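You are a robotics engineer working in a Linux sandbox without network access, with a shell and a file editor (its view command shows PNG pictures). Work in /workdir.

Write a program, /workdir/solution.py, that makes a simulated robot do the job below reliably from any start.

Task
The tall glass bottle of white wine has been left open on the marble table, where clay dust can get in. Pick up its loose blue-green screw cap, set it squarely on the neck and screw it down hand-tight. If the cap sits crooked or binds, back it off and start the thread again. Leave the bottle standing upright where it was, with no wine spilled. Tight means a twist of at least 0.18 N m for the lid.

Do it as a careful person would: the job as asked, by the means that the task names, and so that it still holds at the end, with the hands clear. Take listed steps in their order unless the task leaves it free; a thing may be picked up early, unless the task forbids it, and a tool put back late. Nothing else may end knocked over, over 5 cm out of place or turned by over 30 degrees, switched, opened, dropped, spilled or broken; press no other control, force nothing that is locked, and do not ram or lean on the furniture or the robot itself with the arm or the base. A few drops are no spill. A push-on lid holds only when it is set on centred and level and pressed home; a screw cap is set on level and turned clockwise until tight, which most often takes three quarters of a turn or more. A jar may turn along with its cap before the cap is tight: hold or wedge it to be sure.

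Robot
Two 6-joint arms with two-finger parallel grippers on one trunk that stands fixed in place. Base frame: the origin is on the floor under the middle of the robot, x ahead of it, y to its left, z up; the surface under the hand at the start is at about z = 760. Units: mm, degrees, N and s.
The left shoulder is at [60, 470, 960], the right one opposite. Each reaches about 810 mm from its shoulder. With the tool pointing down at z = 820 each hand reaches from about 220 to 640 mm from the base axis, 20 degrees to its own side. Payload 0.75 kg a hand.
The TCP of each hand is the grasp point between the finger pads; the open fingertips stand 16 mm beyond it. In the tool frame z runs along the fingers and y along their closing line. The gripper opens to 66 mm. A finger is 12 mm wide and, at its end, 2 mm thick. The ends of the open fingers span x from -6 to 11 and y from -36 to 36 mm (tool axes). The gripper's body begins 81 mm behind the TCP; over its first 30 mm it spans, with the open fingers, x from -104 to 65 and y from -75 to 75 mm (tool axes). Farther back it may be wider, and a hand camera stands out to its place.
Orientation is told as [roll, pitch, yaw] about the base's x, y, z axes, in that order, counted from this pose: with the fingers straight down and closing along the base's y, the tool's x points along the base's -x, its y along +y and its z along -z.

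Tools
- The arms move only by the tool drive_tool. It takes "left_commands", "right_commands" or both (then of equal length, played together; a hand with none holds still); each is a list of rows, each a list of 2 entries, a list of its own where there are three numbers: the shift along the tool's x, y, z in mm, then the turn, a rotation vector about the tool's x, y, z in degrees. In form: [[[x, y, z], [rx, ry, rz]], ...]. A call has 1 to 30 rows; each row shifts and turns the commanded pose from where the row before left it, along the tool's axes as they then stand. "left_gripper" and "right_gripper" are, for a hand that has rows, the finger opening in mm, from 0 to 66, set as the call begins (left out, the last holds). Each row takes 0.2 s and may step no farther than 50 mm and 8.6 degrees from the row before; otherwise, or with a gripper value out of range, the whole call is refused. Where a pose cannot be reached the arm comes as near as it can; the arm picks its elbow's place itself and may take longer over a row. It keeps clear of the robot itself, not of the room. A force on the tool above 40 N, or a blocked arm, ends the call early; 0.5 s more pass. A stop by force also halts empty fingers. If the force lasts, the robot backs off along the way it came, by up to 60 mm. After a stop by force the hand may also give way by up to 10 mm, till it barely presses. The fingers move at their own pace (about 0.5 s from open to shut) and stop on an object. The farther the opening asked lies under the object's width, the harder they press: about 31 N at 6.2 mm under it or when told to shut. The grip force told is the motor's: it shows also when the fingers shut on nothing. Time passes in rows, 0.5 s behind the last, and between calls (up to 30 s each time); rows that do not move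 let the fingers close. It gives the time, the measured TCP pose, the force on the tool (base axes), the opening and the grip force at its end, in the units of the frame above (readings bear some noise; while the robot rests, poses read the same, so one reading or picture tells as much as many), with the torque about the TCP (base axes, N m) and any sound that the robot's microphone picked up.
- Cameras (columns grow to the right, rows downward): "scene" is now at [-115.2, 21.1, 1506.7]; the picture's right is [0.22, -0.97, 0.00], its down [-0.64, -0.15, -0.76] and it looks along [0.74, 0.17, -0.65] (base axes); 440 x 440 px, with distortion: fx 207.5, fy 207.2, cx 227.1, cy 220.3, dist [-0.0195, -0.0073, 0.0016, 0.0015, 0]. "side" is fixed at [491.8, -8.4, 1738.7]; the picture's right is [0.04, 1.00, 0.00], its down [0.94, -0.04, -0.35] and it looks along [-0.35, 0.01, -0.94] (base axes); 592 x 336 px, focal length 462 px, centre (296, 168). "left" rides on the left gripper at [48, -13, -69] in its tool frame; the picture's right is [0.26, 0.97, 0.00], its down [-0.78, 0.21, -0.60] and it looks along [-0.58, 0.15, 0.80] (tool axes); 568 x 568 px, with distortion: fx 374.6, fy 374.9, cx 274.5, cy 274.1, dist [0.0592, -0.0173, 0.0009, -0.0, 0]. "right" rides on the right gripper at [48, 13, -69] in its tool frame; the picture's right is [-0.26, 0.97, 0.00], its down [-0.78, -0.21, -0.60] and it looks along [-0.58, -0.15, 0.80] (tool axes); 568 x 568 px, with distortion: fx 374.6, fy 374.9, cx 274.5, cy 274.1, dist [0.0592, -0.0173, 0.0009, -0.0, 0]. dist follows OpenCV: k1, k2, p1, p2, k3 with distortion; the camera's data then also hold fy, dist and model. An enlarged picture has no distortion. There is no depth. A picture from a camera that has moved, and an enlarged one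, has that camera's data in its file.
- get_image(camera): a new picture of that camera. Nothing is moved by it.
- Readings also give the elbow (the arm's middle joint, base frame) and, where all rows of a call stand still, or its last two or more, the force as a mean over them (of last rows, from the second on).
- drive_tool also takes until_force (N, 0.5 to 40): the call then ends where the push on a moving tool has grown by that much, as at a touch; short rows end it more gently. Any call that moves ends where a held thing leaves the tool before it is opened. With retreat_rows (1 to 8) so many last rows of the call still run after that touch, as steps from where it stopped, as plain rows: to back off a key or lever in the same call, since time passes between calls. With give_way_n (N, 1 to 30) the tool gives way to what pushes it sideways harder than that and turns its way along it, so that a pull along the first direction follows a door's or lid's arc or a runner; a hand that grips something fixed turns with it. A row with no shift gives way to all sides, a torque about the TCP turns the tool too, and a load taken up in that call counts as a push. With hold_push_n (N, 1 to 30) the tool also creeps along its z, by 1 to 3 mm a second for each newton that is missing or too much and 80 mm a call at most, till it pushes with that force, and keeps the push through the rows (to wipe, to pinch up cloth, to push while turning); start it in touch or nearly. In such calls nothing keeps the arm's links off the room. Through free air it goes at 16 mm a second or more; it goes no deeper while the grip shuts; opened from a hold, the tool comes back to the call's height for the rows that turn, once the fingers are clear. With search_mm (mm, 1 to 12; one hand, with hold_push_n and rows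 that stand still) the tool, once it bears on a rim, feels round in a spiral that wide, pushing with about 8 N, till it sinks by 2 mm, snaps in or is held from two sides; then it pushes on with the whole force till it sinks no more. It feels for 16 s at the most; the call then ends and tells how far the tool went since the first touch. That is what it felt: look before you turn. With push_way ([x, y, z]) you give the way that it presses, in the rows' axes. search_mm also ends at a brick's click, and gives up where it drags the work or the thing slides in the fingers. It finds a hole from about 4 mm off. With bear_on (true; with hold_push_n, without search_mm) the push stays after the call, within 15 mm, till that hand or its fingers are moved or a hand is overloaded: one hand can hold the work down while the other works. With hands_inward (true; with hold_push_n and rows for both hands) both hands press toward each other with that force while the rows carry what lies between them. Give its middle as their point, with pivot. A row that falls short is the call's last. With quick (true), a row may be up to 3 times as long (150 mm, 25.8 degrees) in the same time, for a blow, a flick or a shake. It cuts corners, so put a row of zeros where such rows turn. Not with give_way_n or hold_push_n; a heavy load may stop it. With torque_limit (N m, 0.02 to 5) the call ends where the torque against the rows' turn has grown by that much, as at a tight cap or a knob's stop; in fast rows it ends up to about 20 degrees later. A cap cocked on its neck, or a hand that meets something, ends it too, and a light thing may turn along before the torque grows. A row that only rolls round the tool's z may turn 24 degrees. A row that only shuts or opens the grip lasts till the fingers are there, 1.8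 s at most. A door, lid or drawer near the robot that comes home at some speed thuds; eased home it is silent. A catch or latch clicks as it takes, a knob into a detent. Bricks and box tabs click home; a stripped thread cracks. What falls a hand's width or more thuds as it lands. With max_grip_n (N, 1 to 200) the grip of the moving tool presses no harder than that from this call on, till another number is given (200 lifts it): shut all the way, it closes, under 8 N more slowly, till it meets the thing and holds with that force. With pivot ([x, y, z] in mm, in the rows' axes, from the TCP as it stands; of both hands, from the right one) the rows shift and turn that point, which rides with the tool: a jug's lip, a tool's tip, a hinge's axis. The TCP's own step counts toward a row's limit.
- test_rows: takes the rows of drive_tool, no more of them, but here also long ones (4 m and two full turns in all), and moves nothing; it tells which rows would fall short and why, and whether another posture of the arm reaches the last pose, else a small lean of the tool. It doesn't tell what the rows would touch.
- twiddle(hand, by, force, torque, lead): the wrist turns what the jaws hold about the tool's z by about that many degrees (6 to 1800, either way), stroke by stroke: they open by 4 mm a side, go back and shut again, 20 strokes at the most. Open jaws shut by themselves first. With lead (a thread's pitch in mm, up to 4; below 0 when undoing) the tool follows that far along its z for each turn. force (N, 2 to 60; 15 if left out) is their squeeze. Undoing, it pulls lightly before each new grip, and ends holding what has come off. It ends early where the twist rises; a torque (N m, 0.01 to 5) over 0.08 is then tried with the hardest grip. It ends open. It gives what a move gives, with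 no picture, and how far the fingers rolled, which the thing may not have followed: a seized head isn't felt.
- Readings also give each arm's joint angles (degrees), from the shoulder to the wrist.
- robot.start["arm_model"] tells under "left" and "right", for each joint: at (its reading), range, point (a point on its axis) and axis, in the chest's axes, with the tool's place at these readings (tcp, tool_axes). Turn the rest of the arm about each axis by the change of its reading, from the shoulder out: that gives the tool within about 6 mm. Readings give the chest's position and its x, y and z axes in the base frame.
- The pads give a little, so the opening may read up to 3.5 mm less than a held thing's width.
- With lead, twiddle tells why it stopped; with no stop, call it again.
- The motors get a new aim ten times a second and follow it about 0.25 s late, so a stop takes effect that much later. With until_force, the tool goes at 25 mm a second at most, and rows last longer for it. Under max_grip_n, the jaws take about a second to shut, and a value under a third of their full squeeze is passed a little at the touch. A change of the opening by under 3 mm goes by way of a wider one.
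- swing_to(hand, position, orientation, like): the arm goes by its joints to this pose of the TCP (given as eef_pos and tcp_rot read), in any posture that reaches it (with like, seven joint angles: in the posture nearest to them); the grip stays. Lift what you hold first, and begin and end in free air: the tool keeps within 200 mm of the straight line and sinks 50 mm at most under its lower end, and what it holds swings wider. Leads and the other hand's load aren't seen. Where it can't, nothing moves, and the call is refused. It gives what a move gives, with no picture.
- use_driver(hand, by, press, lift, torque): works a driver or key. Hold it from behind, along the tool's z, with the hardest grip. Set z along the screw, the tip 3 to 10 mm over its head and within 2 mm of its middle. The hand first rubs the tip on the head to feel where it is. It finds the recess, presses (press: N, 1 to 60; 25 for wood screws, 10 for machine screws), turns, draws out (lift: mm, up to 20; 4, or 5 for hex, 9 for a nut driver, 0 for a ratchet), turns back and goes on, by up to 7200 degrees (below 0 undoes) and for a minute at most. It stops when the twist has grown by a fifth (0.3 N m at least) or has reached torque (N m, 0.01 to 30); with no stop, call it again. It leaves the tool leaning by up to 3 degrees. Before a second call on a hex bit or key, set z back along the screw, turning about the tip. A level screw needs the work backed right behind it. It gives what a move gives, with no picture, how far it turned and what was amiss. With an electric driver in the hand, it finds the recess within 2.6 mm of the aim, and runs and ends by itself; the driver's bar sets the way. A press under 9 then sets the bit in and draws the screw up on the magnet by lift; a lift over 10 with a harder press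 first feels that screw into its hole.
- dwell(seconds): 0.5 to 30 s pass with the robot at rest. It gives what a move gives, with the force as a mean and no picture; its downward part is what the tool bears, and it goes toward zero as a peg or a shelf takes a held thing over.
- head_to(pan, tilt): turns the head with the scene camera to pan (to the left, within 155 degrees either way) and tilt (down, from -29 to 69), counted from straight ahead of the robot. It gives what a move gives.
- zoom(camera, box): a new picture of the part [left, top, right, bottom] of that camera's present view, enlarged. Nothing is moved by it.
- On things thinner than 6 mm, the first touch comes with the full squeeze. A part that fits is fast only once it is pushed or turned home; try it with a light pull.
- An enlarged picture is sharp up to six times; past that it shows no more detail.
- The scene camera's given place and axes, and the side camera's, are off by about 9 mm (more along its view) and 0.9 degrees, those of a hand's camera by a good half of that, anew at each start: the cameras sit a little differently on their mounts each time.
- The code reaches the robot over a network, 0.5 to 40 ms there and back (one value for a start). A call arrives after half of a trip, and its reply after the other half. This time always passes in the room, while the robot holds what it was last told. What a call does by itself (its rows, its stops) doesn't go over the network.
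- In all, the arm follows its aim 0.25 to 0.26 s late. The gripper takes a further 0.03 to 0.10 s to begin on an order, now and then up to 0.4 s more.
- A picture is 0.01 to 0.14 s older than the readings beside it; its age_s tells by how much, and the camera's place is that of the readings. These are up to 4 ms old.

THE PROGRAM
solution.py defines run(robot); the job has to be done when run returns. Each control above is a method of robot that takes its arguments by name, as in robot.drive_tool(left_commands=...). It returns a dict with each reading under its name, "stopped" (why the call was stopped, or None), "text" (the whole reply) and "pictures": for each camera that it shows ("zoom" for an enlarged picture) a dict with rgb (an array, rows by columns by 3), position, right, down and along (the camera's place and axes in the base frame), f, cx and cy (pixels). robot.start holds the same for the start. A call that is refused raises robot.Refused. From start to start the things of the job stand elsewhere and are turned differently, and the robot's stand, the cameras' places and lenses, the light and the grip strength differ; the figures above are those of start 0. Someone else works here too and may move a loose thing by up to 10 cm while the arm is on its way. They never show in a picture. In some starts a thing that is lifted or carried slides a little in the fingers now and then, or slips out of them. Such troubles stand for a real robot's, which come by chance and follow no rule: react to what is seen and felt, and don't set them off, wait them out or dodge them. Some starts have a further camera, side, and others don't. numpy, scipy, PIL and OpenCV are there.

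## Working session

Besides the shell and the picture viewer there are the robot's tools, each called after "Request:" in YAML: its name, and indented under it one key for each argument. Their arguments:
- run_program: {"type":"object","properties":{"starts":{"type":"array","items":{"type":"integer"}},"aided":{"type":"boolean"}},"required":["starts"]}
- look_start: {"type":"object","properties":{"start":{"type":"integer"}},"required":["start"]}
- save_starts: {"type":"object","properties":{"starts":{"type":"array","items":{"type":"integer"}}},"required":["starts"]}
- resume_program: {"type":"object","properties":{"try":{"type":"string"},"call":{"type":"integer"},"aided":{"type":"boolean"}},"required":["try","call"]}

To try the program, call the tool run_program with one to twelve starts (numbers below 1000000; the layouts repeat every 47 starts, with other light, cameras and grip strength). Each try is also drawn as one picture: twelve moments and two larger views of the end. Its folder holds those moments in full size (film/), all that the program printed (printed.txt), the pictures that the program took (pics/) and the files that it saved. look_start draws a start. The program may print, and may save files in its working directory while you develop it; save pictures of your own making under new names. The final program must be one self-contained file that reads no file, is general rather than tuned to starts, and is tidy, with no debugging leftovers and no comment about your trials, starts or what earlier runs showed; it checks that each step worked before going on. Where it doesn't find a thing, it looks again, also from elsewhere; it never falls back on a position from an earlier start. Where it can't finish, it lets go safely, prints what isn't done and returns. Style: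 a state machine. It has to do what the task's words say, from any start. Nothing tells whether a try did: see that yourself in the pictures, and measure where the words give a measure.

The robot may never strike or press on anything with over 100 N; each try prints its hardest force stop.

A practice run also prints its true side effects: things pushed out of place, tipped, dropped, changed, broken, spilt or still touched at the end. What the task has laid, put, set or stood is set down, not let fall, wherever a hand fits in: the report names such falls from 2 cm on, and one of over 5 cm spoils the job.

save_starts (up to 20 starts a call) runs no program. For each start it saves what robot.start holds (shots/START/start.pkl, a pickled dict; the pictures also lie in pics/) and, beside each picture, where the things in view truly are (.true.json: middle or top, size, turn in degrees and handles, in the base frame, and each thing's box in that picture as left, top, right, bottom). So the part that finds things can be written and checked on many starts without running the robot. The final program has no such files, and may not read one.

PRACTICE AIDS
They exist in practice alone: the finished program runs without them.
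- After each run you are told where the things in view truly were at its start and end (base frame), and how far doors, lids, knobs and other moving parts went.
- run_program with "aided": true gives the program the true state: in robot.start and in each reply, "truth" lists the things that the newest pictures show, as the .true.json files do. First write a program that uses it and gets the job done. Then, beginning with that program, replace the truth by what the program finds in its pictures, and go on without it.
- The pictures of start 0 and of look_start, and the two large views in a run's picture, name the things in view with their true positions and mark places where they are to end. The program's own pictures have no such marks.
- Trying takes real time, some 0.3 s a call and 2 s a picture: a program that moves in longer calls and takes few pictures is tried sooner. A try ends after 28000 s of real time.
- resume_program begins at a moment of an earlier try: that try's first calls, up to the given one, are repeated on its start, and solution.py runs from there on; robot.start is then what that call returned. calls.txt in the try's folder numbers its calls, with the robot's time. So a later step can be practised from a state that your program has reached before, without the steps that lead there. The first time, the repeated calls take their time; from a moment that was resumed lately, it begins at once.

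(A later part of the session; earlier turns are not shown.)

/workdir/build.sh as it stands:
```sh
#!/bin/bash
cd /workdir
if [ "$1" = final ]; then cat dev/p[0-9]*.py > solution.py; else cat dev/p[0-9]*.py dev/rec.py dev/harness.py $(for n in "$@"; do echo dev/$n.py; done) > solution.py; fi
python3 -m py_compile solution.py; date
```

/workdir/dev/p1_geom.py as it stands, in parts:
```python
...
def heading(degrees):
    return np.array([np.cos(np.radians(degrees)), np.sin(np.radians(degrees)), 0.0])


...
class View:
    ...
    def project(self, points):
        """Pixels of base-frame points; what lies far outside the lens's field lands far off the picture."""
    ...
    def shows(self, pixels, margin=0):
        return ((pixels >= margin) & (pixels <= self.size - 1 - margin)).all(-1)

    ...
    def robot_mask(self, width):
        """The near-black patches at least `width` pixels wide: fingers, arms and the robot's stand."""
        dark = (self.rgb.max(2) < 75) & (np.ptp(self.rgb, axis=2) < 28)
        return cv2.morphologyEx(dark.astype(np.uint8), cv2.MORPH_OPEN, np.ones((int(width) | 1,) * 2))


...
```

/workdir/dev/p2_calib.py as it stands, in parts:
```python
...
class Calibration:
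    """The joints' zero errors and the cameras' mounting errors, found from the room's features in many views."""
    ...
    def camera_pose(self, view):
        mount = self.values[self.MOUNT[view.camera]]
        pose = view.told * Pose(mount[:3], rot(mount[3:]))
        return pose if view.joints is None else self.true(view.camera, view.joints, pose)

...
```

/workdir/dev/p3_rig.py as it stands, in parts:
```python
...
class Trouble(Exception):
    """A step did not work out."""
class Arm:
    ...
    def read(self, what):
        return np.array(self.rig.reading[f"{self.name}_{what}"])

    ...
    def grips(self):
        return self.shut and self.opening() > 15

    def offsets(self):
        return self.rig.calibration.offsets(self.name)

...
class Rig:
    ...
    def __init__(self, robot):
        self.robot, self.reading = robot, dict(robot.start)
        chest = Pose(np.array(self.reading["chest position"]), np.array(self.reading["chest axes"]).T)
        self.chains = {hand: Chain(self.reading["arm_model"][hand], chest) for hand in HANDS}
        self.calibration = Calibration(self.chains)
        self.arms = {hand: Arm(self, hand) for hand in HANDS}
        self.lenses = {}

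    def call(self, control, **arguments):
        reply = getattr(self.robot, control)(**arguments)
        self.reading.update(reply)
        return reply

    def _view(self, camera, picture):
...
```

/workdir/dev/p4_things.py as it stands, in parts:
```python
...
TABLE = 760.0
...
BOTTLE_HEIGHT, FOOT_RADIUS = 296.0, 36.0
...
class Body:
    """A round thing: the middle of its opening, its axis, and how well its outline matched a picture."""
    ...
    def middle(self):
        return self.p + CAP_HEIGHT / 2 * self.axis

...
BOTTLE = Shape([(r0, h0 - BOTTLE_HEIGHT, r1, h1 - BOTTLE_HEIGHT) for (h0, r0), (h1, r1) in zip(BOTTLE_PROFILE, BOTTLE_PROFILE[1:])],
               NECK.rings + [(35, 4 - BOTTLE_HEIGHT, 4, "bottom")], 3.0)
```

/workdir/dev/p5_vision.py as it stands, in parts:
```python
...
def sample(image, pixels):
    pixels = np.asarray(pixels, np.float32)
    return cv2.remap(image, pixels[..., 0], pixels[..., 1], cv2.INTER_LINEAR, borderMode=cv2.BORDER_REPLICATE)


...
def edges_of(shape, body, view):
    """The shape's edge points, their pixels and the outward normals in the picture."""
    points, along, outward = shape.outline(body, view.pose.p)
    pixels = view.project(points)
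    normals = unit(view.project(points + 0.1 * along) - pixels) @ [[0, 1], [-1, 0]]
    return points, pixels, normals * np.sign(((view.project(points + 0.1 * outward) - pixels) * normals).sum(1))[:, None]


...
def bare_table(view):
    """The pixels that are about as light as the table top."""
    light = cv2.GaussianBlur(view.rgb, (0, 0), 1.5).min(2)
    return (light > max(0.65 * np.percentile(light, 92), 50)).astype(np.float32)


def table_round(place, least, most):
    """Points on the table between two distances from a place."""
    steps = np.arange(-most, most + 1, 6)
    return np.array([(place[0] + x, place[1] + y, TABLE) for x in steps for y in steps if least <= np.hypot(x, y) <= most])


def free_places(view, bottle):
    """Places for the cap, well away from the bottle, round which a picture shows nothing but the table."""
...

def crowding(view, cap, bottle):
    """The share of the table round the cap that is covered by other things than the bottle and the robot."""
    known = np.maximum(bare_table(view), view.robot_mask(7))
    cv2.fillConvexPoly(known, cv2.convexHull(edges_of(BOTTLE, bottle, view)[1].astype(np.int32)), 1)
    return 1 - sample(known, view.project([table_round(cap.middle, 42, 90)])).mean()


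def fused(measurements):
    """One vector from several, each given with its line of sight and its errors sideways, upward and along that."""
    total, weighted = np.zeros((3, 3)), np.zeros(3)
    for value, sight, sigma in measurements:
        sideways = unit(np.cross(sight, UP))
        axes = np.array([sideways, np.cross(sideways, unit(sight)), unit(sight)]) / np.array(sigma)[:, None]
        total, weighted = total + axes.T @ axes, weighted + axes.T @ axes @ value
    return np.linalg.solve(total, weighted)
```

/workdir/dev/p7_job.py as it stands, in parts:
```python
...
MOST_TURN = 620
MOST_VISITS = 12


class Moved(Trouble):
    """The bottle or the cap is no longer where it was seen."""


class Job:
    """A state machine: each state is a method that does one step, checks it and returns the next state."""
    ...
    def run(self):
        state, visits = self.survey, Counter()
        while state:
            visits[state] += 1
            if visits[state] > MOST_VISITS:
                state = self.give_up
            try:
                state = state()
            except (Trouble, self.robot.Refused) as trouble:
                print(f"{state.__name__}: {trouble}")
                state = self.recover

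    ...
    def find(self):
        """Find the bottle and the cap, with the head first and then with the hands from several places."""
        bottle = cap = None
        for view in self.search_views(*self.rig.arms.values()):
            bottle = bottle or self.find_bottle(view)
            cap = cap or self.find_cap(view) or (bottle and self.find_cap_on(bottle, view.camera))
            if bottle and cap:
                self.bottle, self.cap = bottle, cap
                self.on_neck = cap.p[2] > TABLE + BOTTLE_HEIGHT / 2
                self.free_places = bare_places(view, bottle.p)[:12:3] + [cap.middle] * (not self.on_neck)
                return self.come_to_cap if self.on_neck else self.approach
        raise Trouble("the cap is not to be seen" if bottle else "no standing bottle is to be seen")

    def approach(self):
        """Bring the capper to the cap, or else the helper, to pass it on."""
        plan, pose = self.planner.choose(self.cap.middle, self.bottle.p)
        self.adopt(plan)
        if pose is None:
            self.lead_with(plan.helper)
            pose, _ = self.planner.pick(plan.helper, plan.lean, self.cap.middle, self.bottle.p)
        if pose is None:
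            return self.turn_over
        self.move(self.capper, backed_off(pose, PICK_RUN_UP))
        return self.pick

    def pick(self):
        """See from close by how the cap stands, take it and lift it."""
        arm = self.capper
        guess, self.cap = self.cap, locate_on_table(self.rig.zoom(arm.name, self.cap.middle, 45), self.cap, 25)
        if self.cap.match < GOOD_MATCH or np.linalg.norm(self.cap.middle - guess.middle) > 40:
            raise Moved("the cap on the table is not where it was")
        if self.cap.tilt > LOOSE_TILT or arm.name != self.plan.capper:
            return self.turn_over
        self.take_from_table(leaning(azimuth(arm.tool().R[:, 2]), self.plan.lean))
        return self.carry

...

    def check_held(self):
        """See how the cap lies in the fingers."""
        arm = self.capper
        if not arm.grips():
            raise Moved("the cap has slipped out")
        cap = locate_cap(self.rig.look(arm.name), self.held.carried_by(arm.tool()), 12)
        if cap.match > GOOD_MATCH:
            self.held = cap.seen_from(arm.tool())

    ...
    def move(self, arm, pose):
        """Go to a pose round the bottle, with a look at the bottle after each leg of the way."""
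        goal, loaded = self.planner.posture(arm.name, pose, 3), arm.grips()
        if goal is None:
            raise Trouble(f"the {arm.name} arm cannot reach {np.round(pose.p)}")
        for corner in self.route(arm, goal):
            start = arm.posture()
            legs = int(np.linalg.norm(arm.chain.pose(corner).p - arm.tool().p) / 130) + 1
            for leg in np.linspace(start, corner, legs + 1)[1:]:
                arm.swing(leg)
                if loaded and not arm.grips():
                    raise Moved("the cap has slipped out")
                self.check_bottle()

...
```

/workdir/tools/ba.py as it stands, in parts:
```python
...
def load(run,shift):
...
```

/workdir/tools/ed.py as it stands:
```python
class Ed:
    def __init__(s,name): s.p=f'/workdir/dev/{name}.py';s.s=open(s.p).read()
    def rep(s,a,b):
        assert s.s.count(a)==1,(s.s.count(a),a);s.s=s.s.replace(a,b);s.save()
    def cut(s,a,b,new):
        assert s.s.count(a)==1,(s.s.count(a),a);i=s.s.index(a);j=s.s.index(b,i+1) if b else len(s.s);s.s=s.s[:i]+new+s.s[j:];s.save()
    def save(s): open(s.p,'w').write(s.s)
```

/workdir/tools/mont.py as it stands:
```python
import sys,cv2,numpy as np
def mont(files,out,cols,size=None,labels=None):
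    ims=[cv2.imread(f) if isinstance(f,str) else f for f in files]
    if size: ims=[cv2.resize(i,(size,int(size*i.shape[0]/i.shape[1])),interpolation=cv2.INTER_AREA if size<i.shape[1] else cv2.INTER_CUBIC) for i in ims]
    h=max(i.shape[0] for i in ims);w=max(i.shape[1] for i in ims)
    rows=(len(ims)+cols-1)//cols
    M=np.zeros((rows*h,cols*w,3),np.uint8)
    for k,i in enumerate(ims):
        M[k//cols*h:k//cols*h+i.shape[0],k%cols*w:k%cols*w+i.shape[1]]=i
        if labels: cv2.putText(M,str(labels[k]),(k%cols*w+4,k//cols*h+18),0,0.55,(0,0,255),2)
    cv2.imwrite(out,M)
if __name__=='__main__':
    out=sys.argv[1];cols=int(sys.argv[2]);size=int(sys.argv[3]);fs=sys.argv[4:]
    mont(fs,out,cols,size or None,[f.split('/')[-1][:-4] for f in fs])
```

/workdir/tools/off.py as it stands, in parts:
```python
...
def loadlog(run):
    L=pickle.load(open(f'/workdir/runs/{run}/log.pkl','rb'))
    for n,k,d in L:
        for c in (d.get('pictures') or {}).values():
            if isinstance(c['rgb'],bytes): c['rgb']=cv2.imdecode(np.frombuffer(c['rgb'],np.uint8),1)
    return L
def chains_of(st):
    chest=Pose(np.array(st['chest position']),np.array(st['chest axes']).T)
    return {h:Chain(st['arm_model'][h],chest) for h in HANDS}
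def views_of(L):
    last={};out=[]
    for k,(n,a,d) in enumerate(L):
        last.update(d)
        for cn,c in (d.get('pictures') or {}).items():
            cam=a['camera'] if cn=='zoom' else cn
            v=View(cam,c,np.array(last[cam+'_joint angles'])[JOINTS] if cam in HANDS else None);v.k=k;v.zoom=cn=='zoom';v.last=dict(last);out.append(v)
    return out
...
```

```bash
cd /workdir && cp -r dev /tmp/dev_ctx9_start && python3 - <<'E'
exec(open('tools/ed.py').read())
v=Ed('p5_vision')
v.cut('def crowding(','def fused(','''def crowding(view, cap, bottle):
    """The share of the table beside and before the cap that other things than the bottle and the robot may cover."""
    known = np.maximum(bare_table(view), view.robot_mask(7))
    cv2.fillConvexPoly(known, cv2.convexHull(edges_of(BOTTLE, bottle, view)[1].astype(np.int32)), 1)
    ground = table_round(cap.middle, 42, 90)
    pixels = view.project([ground[ground[:, 0] < cap.middle[0] + 55]])
    return 1 - (sample(known, pixels) * view.shows(pixels)).mean()


''')
j=Ed('p7_job')
j.cut('''            if bottle and cap:
                self.bottle, self.cap = bottle, cap''','    def approach(','''            if not (bottle and cap):
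                continue
            self.bottle, self.cap = bottle, cap
            self.on_neck = cap.p[2] > TABLE + BOTTLE_HEIGHT / 2
            self.free_places = free_places(view, bottle)[:12:3] + [cap.middle] * (not self.on_neck)
            if self.on_neck:
                return self.come_to_cap
            if crowding(view, cap, bottle) < MOST_CROWDING:
                return self.approach
        raise Trouble("no standing bottle is to be seen" if not bottle else
                      "the cap is not to be seen" if not cap else "the cap lies too close among other things")

''')
j.rep('MOST_VISITS = 12\n','MOST_CROWDING = 0.12\nMOST_VISITS, MOST_BUMPS = 12, 1\n')
j.rep('if visits[state] > MOST_VISITS:','if visits[state] > MOST_VISITS or self.rig.bumps > MOST_BUMPS:')
j.rep('''        arm = self.capper
        offsets = [pose''','''        arm = self.capper
        self.check_grip()
        offsets = [pose''')
j.rep('''    def check_held(self):
        """See how the cap lies in the fingers."""
        arm = self.capper
        if not arm.grips():
            raise Moved("the cap has slipped out")
''','''    def check_grip(self):
        if not self.capper.grips():
            raise Moved("the cap has slipped out")

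    def check_held(self):
        """See how the cap lies in the fingers."""
        arm = self.capper
        self.check_grip()
''')
j.rep('''        arm = self.capper
        if not arm.grips():
            raise Moved("the cap has slipped out")
        cap = self.held''','''        arm = self.capper
        self.check_grip()
        cap = self.held''')
j.rep('''                if loaded and not arm.grips():
                    raise Moved("the cap has slipped out")
''','''                if loaded:
                    self.check_grip()
''')
r=Ed('p3_rig')
r.rep('''        self.lenses = {}
''','''        self.lenses, self.bumps = {}, 0
''')
r.rep('''        self.reading.update(reply)
''','''        self.reading.update(reply)
        self.bumps += "force" in (reply.get("stopped") or "")
''')
E
grep -n "self.move(" dev/p7_job.py; cat dev/rec.py; ls tools shots | head -80
```

```text
92:        self.move(self.capper, backed_off(pose, PICK_RUN_UP))
111:        self.move(self.capper, backed_off(pick_pose(self.cap.middle, take), PICK_RUN_UP))
123:        self.move(self.capper, self.over_neck(HOVER))
132:        self.move(self.capper, self.at_cap(np.mean(self.plan.stroke)).shifted(60 * UP))
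155:        self.move(self.helper, self.planner.watching_pose(self.plan, self.bottle.p))
519:        self.move(arm, pose.shifted(60 * UP))


import pickle as _pickle, time as _time
np.set_printoptions(precision=2, suppress=True, linewidth=170)
class Rec:
    def __init__(s,robot):
        s._r=robot;s.start=robot.start;s.Refused=robot.Refused;s.log=[('start',{},robot.start)]
    def __getattr__(s,name):
        def call(**k):
            try: d=getattr(s._r,name)(**k)
            except s.Refused as e:
                s.log.append((name,k,{'refused':str(e)}));raise
            s.log.append((name,k,d));return d
        return call
    def save(s):
        for n,k,d in s.log:
            for c in (d.get('pictures') or {}).values():
                if not isinstance(c['rgb'],bytes): c['rgb']=cv2.imencode('.png',c['rgb'])[1].tobytes()
        _pickle.dump(s.log,open('log.pkl','wb'))
    def truth(s,name):
        for n,k,d in s.log[::-1]:
            for t in d.get('truth') or []:
                if t['name']==name: return t
    def tr(s):
        f=lambda t: t and (t.get('centre'),'yaw',t.get('yaw'),'tilt',t.get('tilt'),{k:v for k,v in t.items() if k not in('name','centre','yaw','tilt','size','foot_top_z')} or '')
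        return f"B{f(s.truth('white wine bottle'))} C{f(s.truth('lid'))}".replace("'",'').replace('.0,',',').replace(', ',' ')
shots:
0
1
10
11
12
13
14
15
16
17
18
19
2
20
21
22
23
24
25
26
27
28
29
3
30
31
32
33
34
35
36
37
38
39
4
40
41
42
43
44
45
46
47
48
5
52
6
7
8
9
99

tools:
ba.py
bias.py
camerr.py
cmd.py
dbg.py
ed.py
fingerfit.py
fiterr.py
fits.py
fz.py
handfit.py
lag.py
lagdata.py
mkresume.py
mont.py
off.py
pairs.py
pe.py
pe2.py
pe3.py
plantest.py
pv.py
refit.py
reltest.py
res.py
shapefit.py
```

```bash
cd /workdir && python3 - <<'E'
exec(open('tools/ed.py').read())
j=Ed('p7_job')
j.rep('''class Moved(Trouble):
    """The bottle or the cap is no longer where it was seen."""


''','')
j.s=j.s.replace('raise Moved(','raise Trouble(');j.save()
j.rep('''    def check_grip(self):
        if not self.capper.grips():
            raise Trouble("the cap has slipped out")

''','')
j.s=j.s.replace('self.check_grip()','arm.check_grip()');j.save()
r=Ed('p3_rig')
r.rep('''    def offsets(self):
        return self.rig''','''    def check_grip(self):
        if not self.grips():
            raise Trouble(f"the cap has slipped out of the {self.name} hand")

    def offsets(self):
        return self.rig''')
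E
grep -n Moved dev/*.py; cat tools/off.py | head -40; ./build.sh final
```

```text
import pickle,sys,glob,time
import numpy as np
np.set_printoptions(precision=2,suppress=True,linewidth=190)
for f in sorted(glob.glob('/workdir/dev/p[0-9]*.py')): exec(compile(open(f).read(),f,'exec'))
def loadlog(run):
    L=pickle.load(open(f'/workdir/runs/{run}/log.pkl','rb'))
    for n,k,d in L:
        for c in (d.get('pictures') or {}).values():
            if isinstance(c['rgb'],bytes): c['rgb']=cv2.imdecode(np.frombuffer(c['rgb'],np.uint8),1)
    return L
def chains_of(st):
    chest=Pose(np.array(st['chest position']),np.array(st['chest axes']).T)
    return {h:Chain(st['arm_model'][h],chest) for h in HANDS}
def views_of(L):
    last={};out=[]
    for k,(n,a,d) in enumerate(L):
        last.update(d)
        for cn,c in (d.get('pictures') or {}).items():
            cam=a['camera'] if cn=='zoom' else cn
            v=View(cam,c,np.array(last[cam+'_joint angles'])[JOINTS] if cam in HANDS else None);v.k=k;v.zoom=cn=='zoom';v.last=dict(last);out.append(v)
    return out
def told(d,h): return Pose(np.array(d[h+'_eef_pos']),Rotation.from_euler('xyz',d[h+'_tcp_rot'],degrees=True).as_matrix()@FINGERS_DOWN)
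sys.path.insert(0,'/workdir/tools')
from mont import mont
def calibrated(run,nsurvey=24):
    L=loadlog(run);ch=chains_of(L[0][2]);V=[v for v in views_of(L) if v.camera!='side' and v.k>0]
    c=Calibration(ch);S=[v for v in V if v.k<=nsurvey+2 and (v.camera in HANDS or v.zoom)];c.fit(S)
    for v in V:
        if v not in S: v.pose=c.camera_pose(v)
    return L,V,c,S
def rectify(v,B,z0,z1,half,s):
    d=unit((B-v.pose.p)*[1,1,0]);side=np.cross(d,UP)
    zz,xx=np.meshgrid(np.arange(z1,z0,-1/s),np.arange(-half,half,1/s),indexing='ij')
    u=v.project(B*[1,1,0]+zz[...,None]*UP+xx[...,None]*side).astype(np.float32)
    return cv2.remap(v.rgb,u[...,0],u[...,1],cv2.INTER_CUBIC)[...,::-1].copy()
def tagged(run,calib=True):
    L=loadlog(run);ch=chains_of(L[0][2]);V=[v for v in views_of(L) if v.camera!='side' and v.k>0]
    for v in V:
        v.tag=L[v.k][1].get('tag');v.truth={}
        for n,a,d in L[:v.k+1]:
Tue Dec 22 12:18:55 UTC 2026
```

```bash
cd /workdir && cat > /tmp/crowd.py <<'E'
exec(open('/workdir/tools/off.py').read())
import os
out=[]
for d in sorted(glob.glob('/workdir/runs/0[23]*_start*')):
    run=os.path.basename(d)
    if not(os.path.exists(d+'/log.pkl') and os.path.exists(d+'/cal.pkl')): continue
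    L=pickle.load(open(d+'/log.pkl','rb'))
    k0=[k for k,(n,a,r) in enumerate(L) if a.get('before')=='find']
    if not k0: continue
    k0=k0[0];L=L[:k0+12]
    for n,k,r in L:
        for c in (r.get('pictures') or {}).values():
            if isinstance(c['rgb'],bytes): c['rgb']=cv2.imdecode(np.frombuffer(c['rgb'],np.uint8),1)
    c=Calibration(chains_of(L[0][2]));c.values=pickle.load(open(d+'/cal.pkl','rb'))
    V=[v for v in views_of(L) if v.k>k0 and v.camera=='scene']
    v=V[0];v.pose=c.camera_pose(v)
    fits=[f for n,a,r in L[k0:] for f in a.get('fits',[])]
    b=max((f for f in fits if f[0]=='BOTTLE'),key=lambda f:f[3],default=None);cp=max((f for f in fits if f[0]=='CAP_ON_TABLE'),key=lambda f:f[3],default=None)
    if not(b and cp): print(run,'nofit');continue
    B,C=Body(b[1]),Body(cp[1])
    cr=crowding(v,C,B)
    # the cap moved by up to 100 mm
    ring=[crowding(v,Body(C.p+r*heading(a)),B) for r in(50,100) for a in range(0,360,45) if np.hypot(*(C.p+r*heading(a)-B.p)[:2])>60]
    print(run,C.p.round(),B.p[:2].round(),f'{cr:.3f}','moved: max %.2f'%max(ring),'n>0.12:',sum(x>0.12 for x in ring),'/',len(ring),len(free_places(v,B)))
E
python3 /tmp/crowd.py 2>&1 | awk '!seen[$1]++' | cut -c1-120 | awk 'NR%2==0'
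```

```text
025_start111 [368. -75. 759.] [369.  24.] 0.000 moved: max 0.09 n>0.12: 0 / 14 22
025_start113 [ 377. -123.  754.] [366.  11.] 0.000 moved: max 0.08 n>0.12: 0 / 15 20
025_start115 [379. -68. 756.] [366.  81.] 0.000 moved: max 0.08 n>0.12: 0 / 15 19
025_start117 [380. -67. 757.] [394. 125.] 0.000 moved: max 0.09 n>0.12: 0 / 16 18
025_start119 [382. -68. 756.] [472.  17.] 0.001 moved: max 0.09 n>0.12: 0 / 15 32
025_start121 [375. -20. 757.] [390. 173.] 0.000 moved: max 0.08 n>0.12: 0 / 16 19
026_start117 [381. -67. 757.] [395. 125.] 0.000 moved: max 0.10 n>0.12: 0 / 16 18
026_start119 [383. -69. 757.] [479.  16.] 0.003 moved: max 0.08 n>0.12: 0 / 15 32
026_start123 [ 376. -120.  755.] [388.  72.] 0.000 moved: max 0.08 n>0.12: 0 / 16 19
026_start125 [371. -75. 754.] [400.  10.] 0.002 moved: max 0.09 n>0.12: 0 / 12 24
026_start127 [376. -19. 754.] [359.  65.] 0.001 moved: max 0.09 n>0.12: 0 / 12 22
027_start146 [309. 218. 756.] [242. 354.] 0.000 moved: max 0.08 n>0.12: 0 / 16 7
028_start129 [ 379. -122.  755.] [380.  74.] 0.000 moved: max 0.08 n>0.12: 0 / 16 18
028_start131 [372. -73. 758.] [479.  96.] 0.000 moved: max 0.10 n>0.12: 0 / 16 30
028_start99 [307. 218. 758.] [231. 341.] 0.000 moved: max 0.11 n>0.12: 0 / 15 7
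029_start132 [ 378. -128.  759.] [400.  95.] 0.000 moved: max 0.08 n>0.12: 0 / 16 15
029_start134 [374. -73. 757.] [371.  91.] 0.000 moved: max 0.08 n>0.12: 0 / 16 18
029_start136 [ 369. -121.  758.] [395. -31.] 0.005 moved: max 0.08 n>0.12: 0 / 12 24
029_start138 [369. -79. 758.] [470.  28.] 0.000 moved: max 0.09 n>0.12: 0 / 15 32
029_start141 [381. -70. 755.] [395.  39.] 0.001 moved: max 0.09 n>0.12: 0 / 15 22
031_start142 [379. -73. 757.] [396.   2.] 0.000 moved: max 0.08 n>0.12: 0 / 12 25
031_start144 [374. -68. 758.] [428.  38.] 0.003 moved: max 0.08 n>0.12: 0 / 14 25
031_start147 [371. -23. 756.] [382. 185.] 0.000 moved: max 0.09 n>0.12: 0 / 16 19
031_start149 [ 373. -125.  756.] [392.  84.] 0.000 moved: max 0.08 n>0.12: 0 / 16 18
031_start151 [372. -68. 757.] [359.  62.] 0.000 moved: max 0.10 n>0.12: 0 / 15 19
031_start153 [367. -72. 756.] [443. 102.] 0.000 moved: max 0.08 n>0.12: 0 / 16 24
032_start142 [379. -71. 757.] [394.   3.] 0.000 moved: max 0.08 n>0.12: 0 / 12 24
032_start144 [371. -73. 758.] [426.  31.] 0.003 moved: max 0.08 n>0.12: 0 / 14 26
032_start147 [370. -25. 756.] [382. 182.] 0.000 moved: max 0.08 n>0.12: 0 / 16 19
032_start150 [ 379. -118.  757.] [481. -36.] 0.000 moved: max 0.09 n>0.12: 0 / 15 34
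033_start143 [376. -18. 754.] [413.  58.] 0.008 moved: max 0.10 n>0.12: 0 / 12 25
033_start148 [377. -17. 757.] [391. 167.] 0.000 moved: max 0.10 n>0.12: 0 / 16 20
034_start143 [378. -21. 753.] [415.  54.] 0.004 moved: max 0.08 n>0.12: 0 / 12 25
034_start151 [372. -67. 756.] [360.  64.] 0.000 moved: max 0.10 n>0.12: 0 / 15 19
035_start148 [376. -18. 758.] [391. 166.] 0.000 moved: max 0.10 n>0.12: 0 / 16 19
035_start152 [370. -71. 758.] [474.  14.] 0.000 moved: max 0.09 n>0.12: 0 / 15 32
036_start143 [376. -17. 754.] [413.  59.] 0.007 moved: max 0.09 n>0.12: 0 / 12 24
036_start147 [370. -26. 757.] [382. 181.] 0.000 moved: max 0.08 n>0.12: 0 / 16 19
036_start149 [ 372. -128.  756.] [396.  82.] 0.000 moved: max 0.07 n>0.12: 0 / 16 17
037_start143 [377. -18. 753.] [414.  58.] 0.007 moved: max 0.10 n>0.12: 0 / 12 26
```

```bash
cd /workdir && cat > /tmp/crowd2.py <<'E'
exec(open('/workdir/tools/off.py').read())
run='037_start148';L=loadlog(run)
c=Calibration(chains_of(L[0][2]));c.values=pickle.load(open(f'/workdir/runs/{run}/cal.pkl','rb'))
ks=[k for k,(n,a,r) in enumerate(L) if a.get('before')=='find']
for k0 in ks[:3]:
    k1=next(k for k in range(k0+1,len(L)) if L[k][1].get('before'))
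    V=[v for v in views_of(L[:k1+1]) if v.k>k0]
    fits=[f for n,a,r in L[k0:k1+1] for f in a.get('fits',[])]
    b=max((f for f in fits if f[0]=='BOTTLE'),key=lambda f:f[3]);cp=max((f for f in fits if f[0].startswith('CAP')),key=lambda f:f[3])
    v=V[0];v.pose=c.camera_pose(v);print(k0,k1,len(V),cp[1],crowding(v,Body(cp[1],cp[2]),Body(b[1])))
E
python3 /tmp/crowd2.py; awk 'length>125' solution.py | wc -l; awk '{print length}' solution.py | sort -n | tail -3
python3 - <<'E'
import ast,re,collections
s=open('/workdir/solution.py').read();t=ast.parse(s)
names=collections.Counter(re.findall(r'[A-Za-z_]\w*',s))
defs=set()
for n in ast.walk(t):
    if isinstance(n,(ast.FunctionDef,ast.ClassDef)): defs.add(n.name)
    if isinstance(n,ast.Name) and isinstance(n.ctx,ast.Store): defs.add(n.id)
    if isinstance(n,ast.Attribute) and isinstance(n.ctx,ast.Store): defs.add(n.attr)
    if isinstance(n,ast.alias): defs.add(n.asname or n.name)
    if isinstance(n,ast.arg): defs.add(n.arg)
print('once:',[d for d in defs if names[d]==1])
import builtins
loads={n.id for n in ast.walk(t) if isinstance(n,ast.Name) and isinstance(n.ctx,ast.Load)}
print('undefined:',[l for l in loads if l not in defs and not hasattr(builtins,l)])
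attr_loads={n.attr for n in ast.walk(t) if isinstance(n,ast.Attribute) and isinstance(n.ctx,ast.Load)}
attr_st={n.attr for n in ast.walk(t) if isinstance(n,ast.Attribute) and isinstance(n.ctx,ast.Store)}
print('attr never read',attr_st-attr_loads)
for f in ast.walk(t):
    if isinstance(f,ast.FunctionDef):
        st={n.id for n in ast.walk(f) if isinstance(n,ast.Name) and isinstance(n.ctx,ast.Store)}|{a.arg for a in f.args.args}
        ld={n.id for n in ast.walk(f) if isinstance(n,ast.Name) and isinstance(n.ctx,ast.Load)}
        if st-ld-{'_','self'}: print(f.name,st-ld-{'_','self'})
E
```

```text
15
132
132
136
once: ['__mul__', '__call__']
undefined: ['trouble']
attr never read set()Traceback (most recent call last):
  File "/tmp/crowd2.py", line 2, in <module>
    run='037_start148';L=loadlog(run)
                         ~~~~~~~^^^^^
  File "<string>", line 6, in loadlog
FileNotFoundError: [Errno 2] No such file or directory: '/workdir/runs/037_start148/log.pkl'
```

```bash
cd /workdir && ls runs/037_start148 | head; df -h /workdir | tail -1; awk 'length>120{print FILENAME":"FNR": "length": "$0}' dev/p*.py | cut -c1-200
```

```text
cal.pkl
calls.txt
diag.txt
film.png
printed.txt
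solution.py
/dev/vda        252G  4.3G   77G   6% /
dev/p1_geom.py:119: 123:         x = x * (1 + r2 * (k1 + r2 * (k2 + r2 * k3)) + 2 * np.clip(x @ tangential, -0.1, 0.1)[..., None]) + r2 * tangential
dev/p1_geom.py:152: 122:         self.home = chest * Pose(np.array(model["tcp"]), Rotation.from_matrix(np.array(model["tool_axes"]).T).as_matrix())
dev/p2_calib.py:51: 126:         grid = (np.r_[place, 0, 0, 0] for place in itertools.product(range(-12, 13, 3), range(-12, 13, 3), range(-21, 22, 7)))
dev/p2_calib.py:151: 132:             slope = gain.T @ (A.T @ r - mixed @ (inner @ (B.T @ r))) + np.r_[self.values - self.expected, play.ravel()] / sigma ** 2
dev/p3_rig.py:52: 125:             q = q + np.linalg.lstsq(np.r_[self.chain.jacobian(q), 0.03 * np.eye(6)], np.r_[miss, np.zeros(6)], rcond=None)[0]
dev/p3_rig.py:142: 126:             step = np.linalg.lstsq(np.r_[jacobian * free, 0.3 * np.eye(6)], np.r_[miss * weights, np.zeros(6)], rcond=None)[0]
dev/p4_things.py:84: 132: BOTTLE = Shape([(r0, h0 - BOTTLE_HEIGHT, r1, h1 - BOTTLE_HEIGHT) for (h0, r0), (h1, r1) in zip(BOTTLE_PROFILE, BOTTLE_PROFILE[1:])],
dev/p5_vision.py:29: 121:     return points, pixels, normals * np.sign(((view.project(points + 0.1 * outward) - pixels) * normals).sum(1))[:, None]
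dev/p5_vision.py:87: 122:             found.append(Body(eye + farther * view.rays(view.project(body.p) + shifts[best])[0], body.axis, scores[best]))
dev/p5_vision.py:103: 131:         miss = offsets[best + 1] + (offsets[1] - offsets[0]) * np.clip((a - c) / np.minimum(2 * (a + c - 2 * b), -1e-6), -0.5, 0.5)
dev/p5_vision.py:140: 125:     return cap if np.median(tealness(colours_across(view, cap.middle, view.pose.p - cap.middle, 9))) > 0.3 else Body(guess.p)
dev/p5_vision.py:203: 126:     belly = bottle.p - np.linspace(0.6, 0.9, 12)[:, None, None] * BOTTLE_HEIGHT * UP + np.linspace(-20, 20, 5)[:, None] * side
dev/p5_vision.py:237: 123:     return np.array([(place[0] + x, place[1] + y, TABLE) for x in steps for y in steps if least <= np.hypot(x, y) <= most])
dev/p6_plan.py:29: 123:     return np.r_[tool.outer(hand), (np.linspace(joints[2], joints[4], 16)[:, None] + FOREARM_RADIUS * ring).reshape(-1, 3)]
dev/p6_plan.py:169: 121:         for (capper, helper), (lean, reserve) in itertools.product((HANDS, HANDS[::-1]), ((45, 30), (53, 30), (53, 10))):
dev/p6_plan.py:173: 126:                 seatings = self.seating_ways(capper, mouth, lean, free, hold[0] if hold else self.straight_way(helper, mouth))
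dev/p6_plan.py:180: 123:                         spare = min(self.chains[capper].spare_reach(turning_pose(mouth, way, lean)) for way in (low, high))
dev/p6_plan.py:182: 121:                         found.append(Plan(capper, helper, lean, max(within, key=seatings.get), (high, low), hold, merit))
dev/p6_plan.py:197: 124:             merit = min(room, 20) + 0.3 * min(room, 40) - 0.15 * abs(turn) - straight_wrist - 0.04 * distance - 0.5 * beyond
dev/p6_plan.py:234: 121:             ready = np.concatenate([np.einsum("aij,bj->abi", each, each[:, 2]).reshape(-1, 3) for each in puts.values()])
dev/p6_plan.py:257: 128:             path = np.concatenate([np.linspace(a, b, int(np.abs(b - a).max() / 3) + 3) for a, b in zip([start] + route, route)])
dev/p6_plan.py:268: 123:             return [[]] + [[via] for via in (chain.nearest(pose.shifted(shift), q) for shift in shifts) if via is not None]
dev/p6_plan.py:280: 129:         for route in itertools.chain(sorted((a + b + [goal] for a in detours(start) for b in detours(goal)), key=len), arches()):
dev/p7_job.py:6: 123: LOOKOUTS = [(54, 360, 1150, 44, 10, 0), (32, 340, 1130, 59, 25, 0), (44, 390, 1128, 54, 45, 0), (60, 330, 1130, 14, 35, 0),
dev/p7_job.py:153: 128:             cap = self.sight(CAP_ON_NECK, self.helper.name, Body(self.bottle.p - SEAT_DEPTH * UP), 24, "the cap on the neck", 3)
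dev/p7_job.py:215: 122:         """Turn the cap clockwise, stroke by stroke, until it twice refuses to go on. An unheld bottle is pressed down."""
dev/p7_job.py:310: 122:         found = (self.close_look_at_bottle(view.camera, guess) for guess in bottle_places(view)[:3] if guess.match > 0.24)
dev/p7_job.py:314: 127:         found = (locate_on_table(self.rig.zoom(view.camera, guess.middle, 45), guess, 10, 3) for guess in cap_places(view)[:3])
dev/p7_job.py:356: 126:         view = self.rig.zoom(self.helper.name, [self.neck.p - 44 * UP, self.neck.p + expected.p + CAP_HEIGHT * UP], 8 + reach)
dev/p7_job.py:378: 136:         axis = unit(fused([(each.axis, (each.p - eye.pose.p) * [1, 1, 0], (0.7, 1, 2.5)) for each, eye in ((seen, side), (cap, view))]))
dev/p7_job.py:408: 131:         return max(arm.chain.solutions(Pose(place, leaning(inward * way, lean) @ rot([0, 0, -inward * roll]))), key=lambda q: q[4])
dev/p7_job.py:462: 123:             for clear in (backed_off(tool, 70), backed_off(tool, 25).shifted(50 * UP), tool.shifted(60 * UP)) * bool(near):
dev/p7_job.py:523: 131:         picks = [(*self.planner.pick(self.capper.name, self.plan.lean, place, self.bottle.p), place) for place in self.free_places]
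dev/p7_job.py:613: 121:             resists = twists[-1] > TIGHT_TWIST or sum(twists[-3:]) > 3 * FIRM_TWIST + 0.06 or arm.opening() < width - 1.5
```

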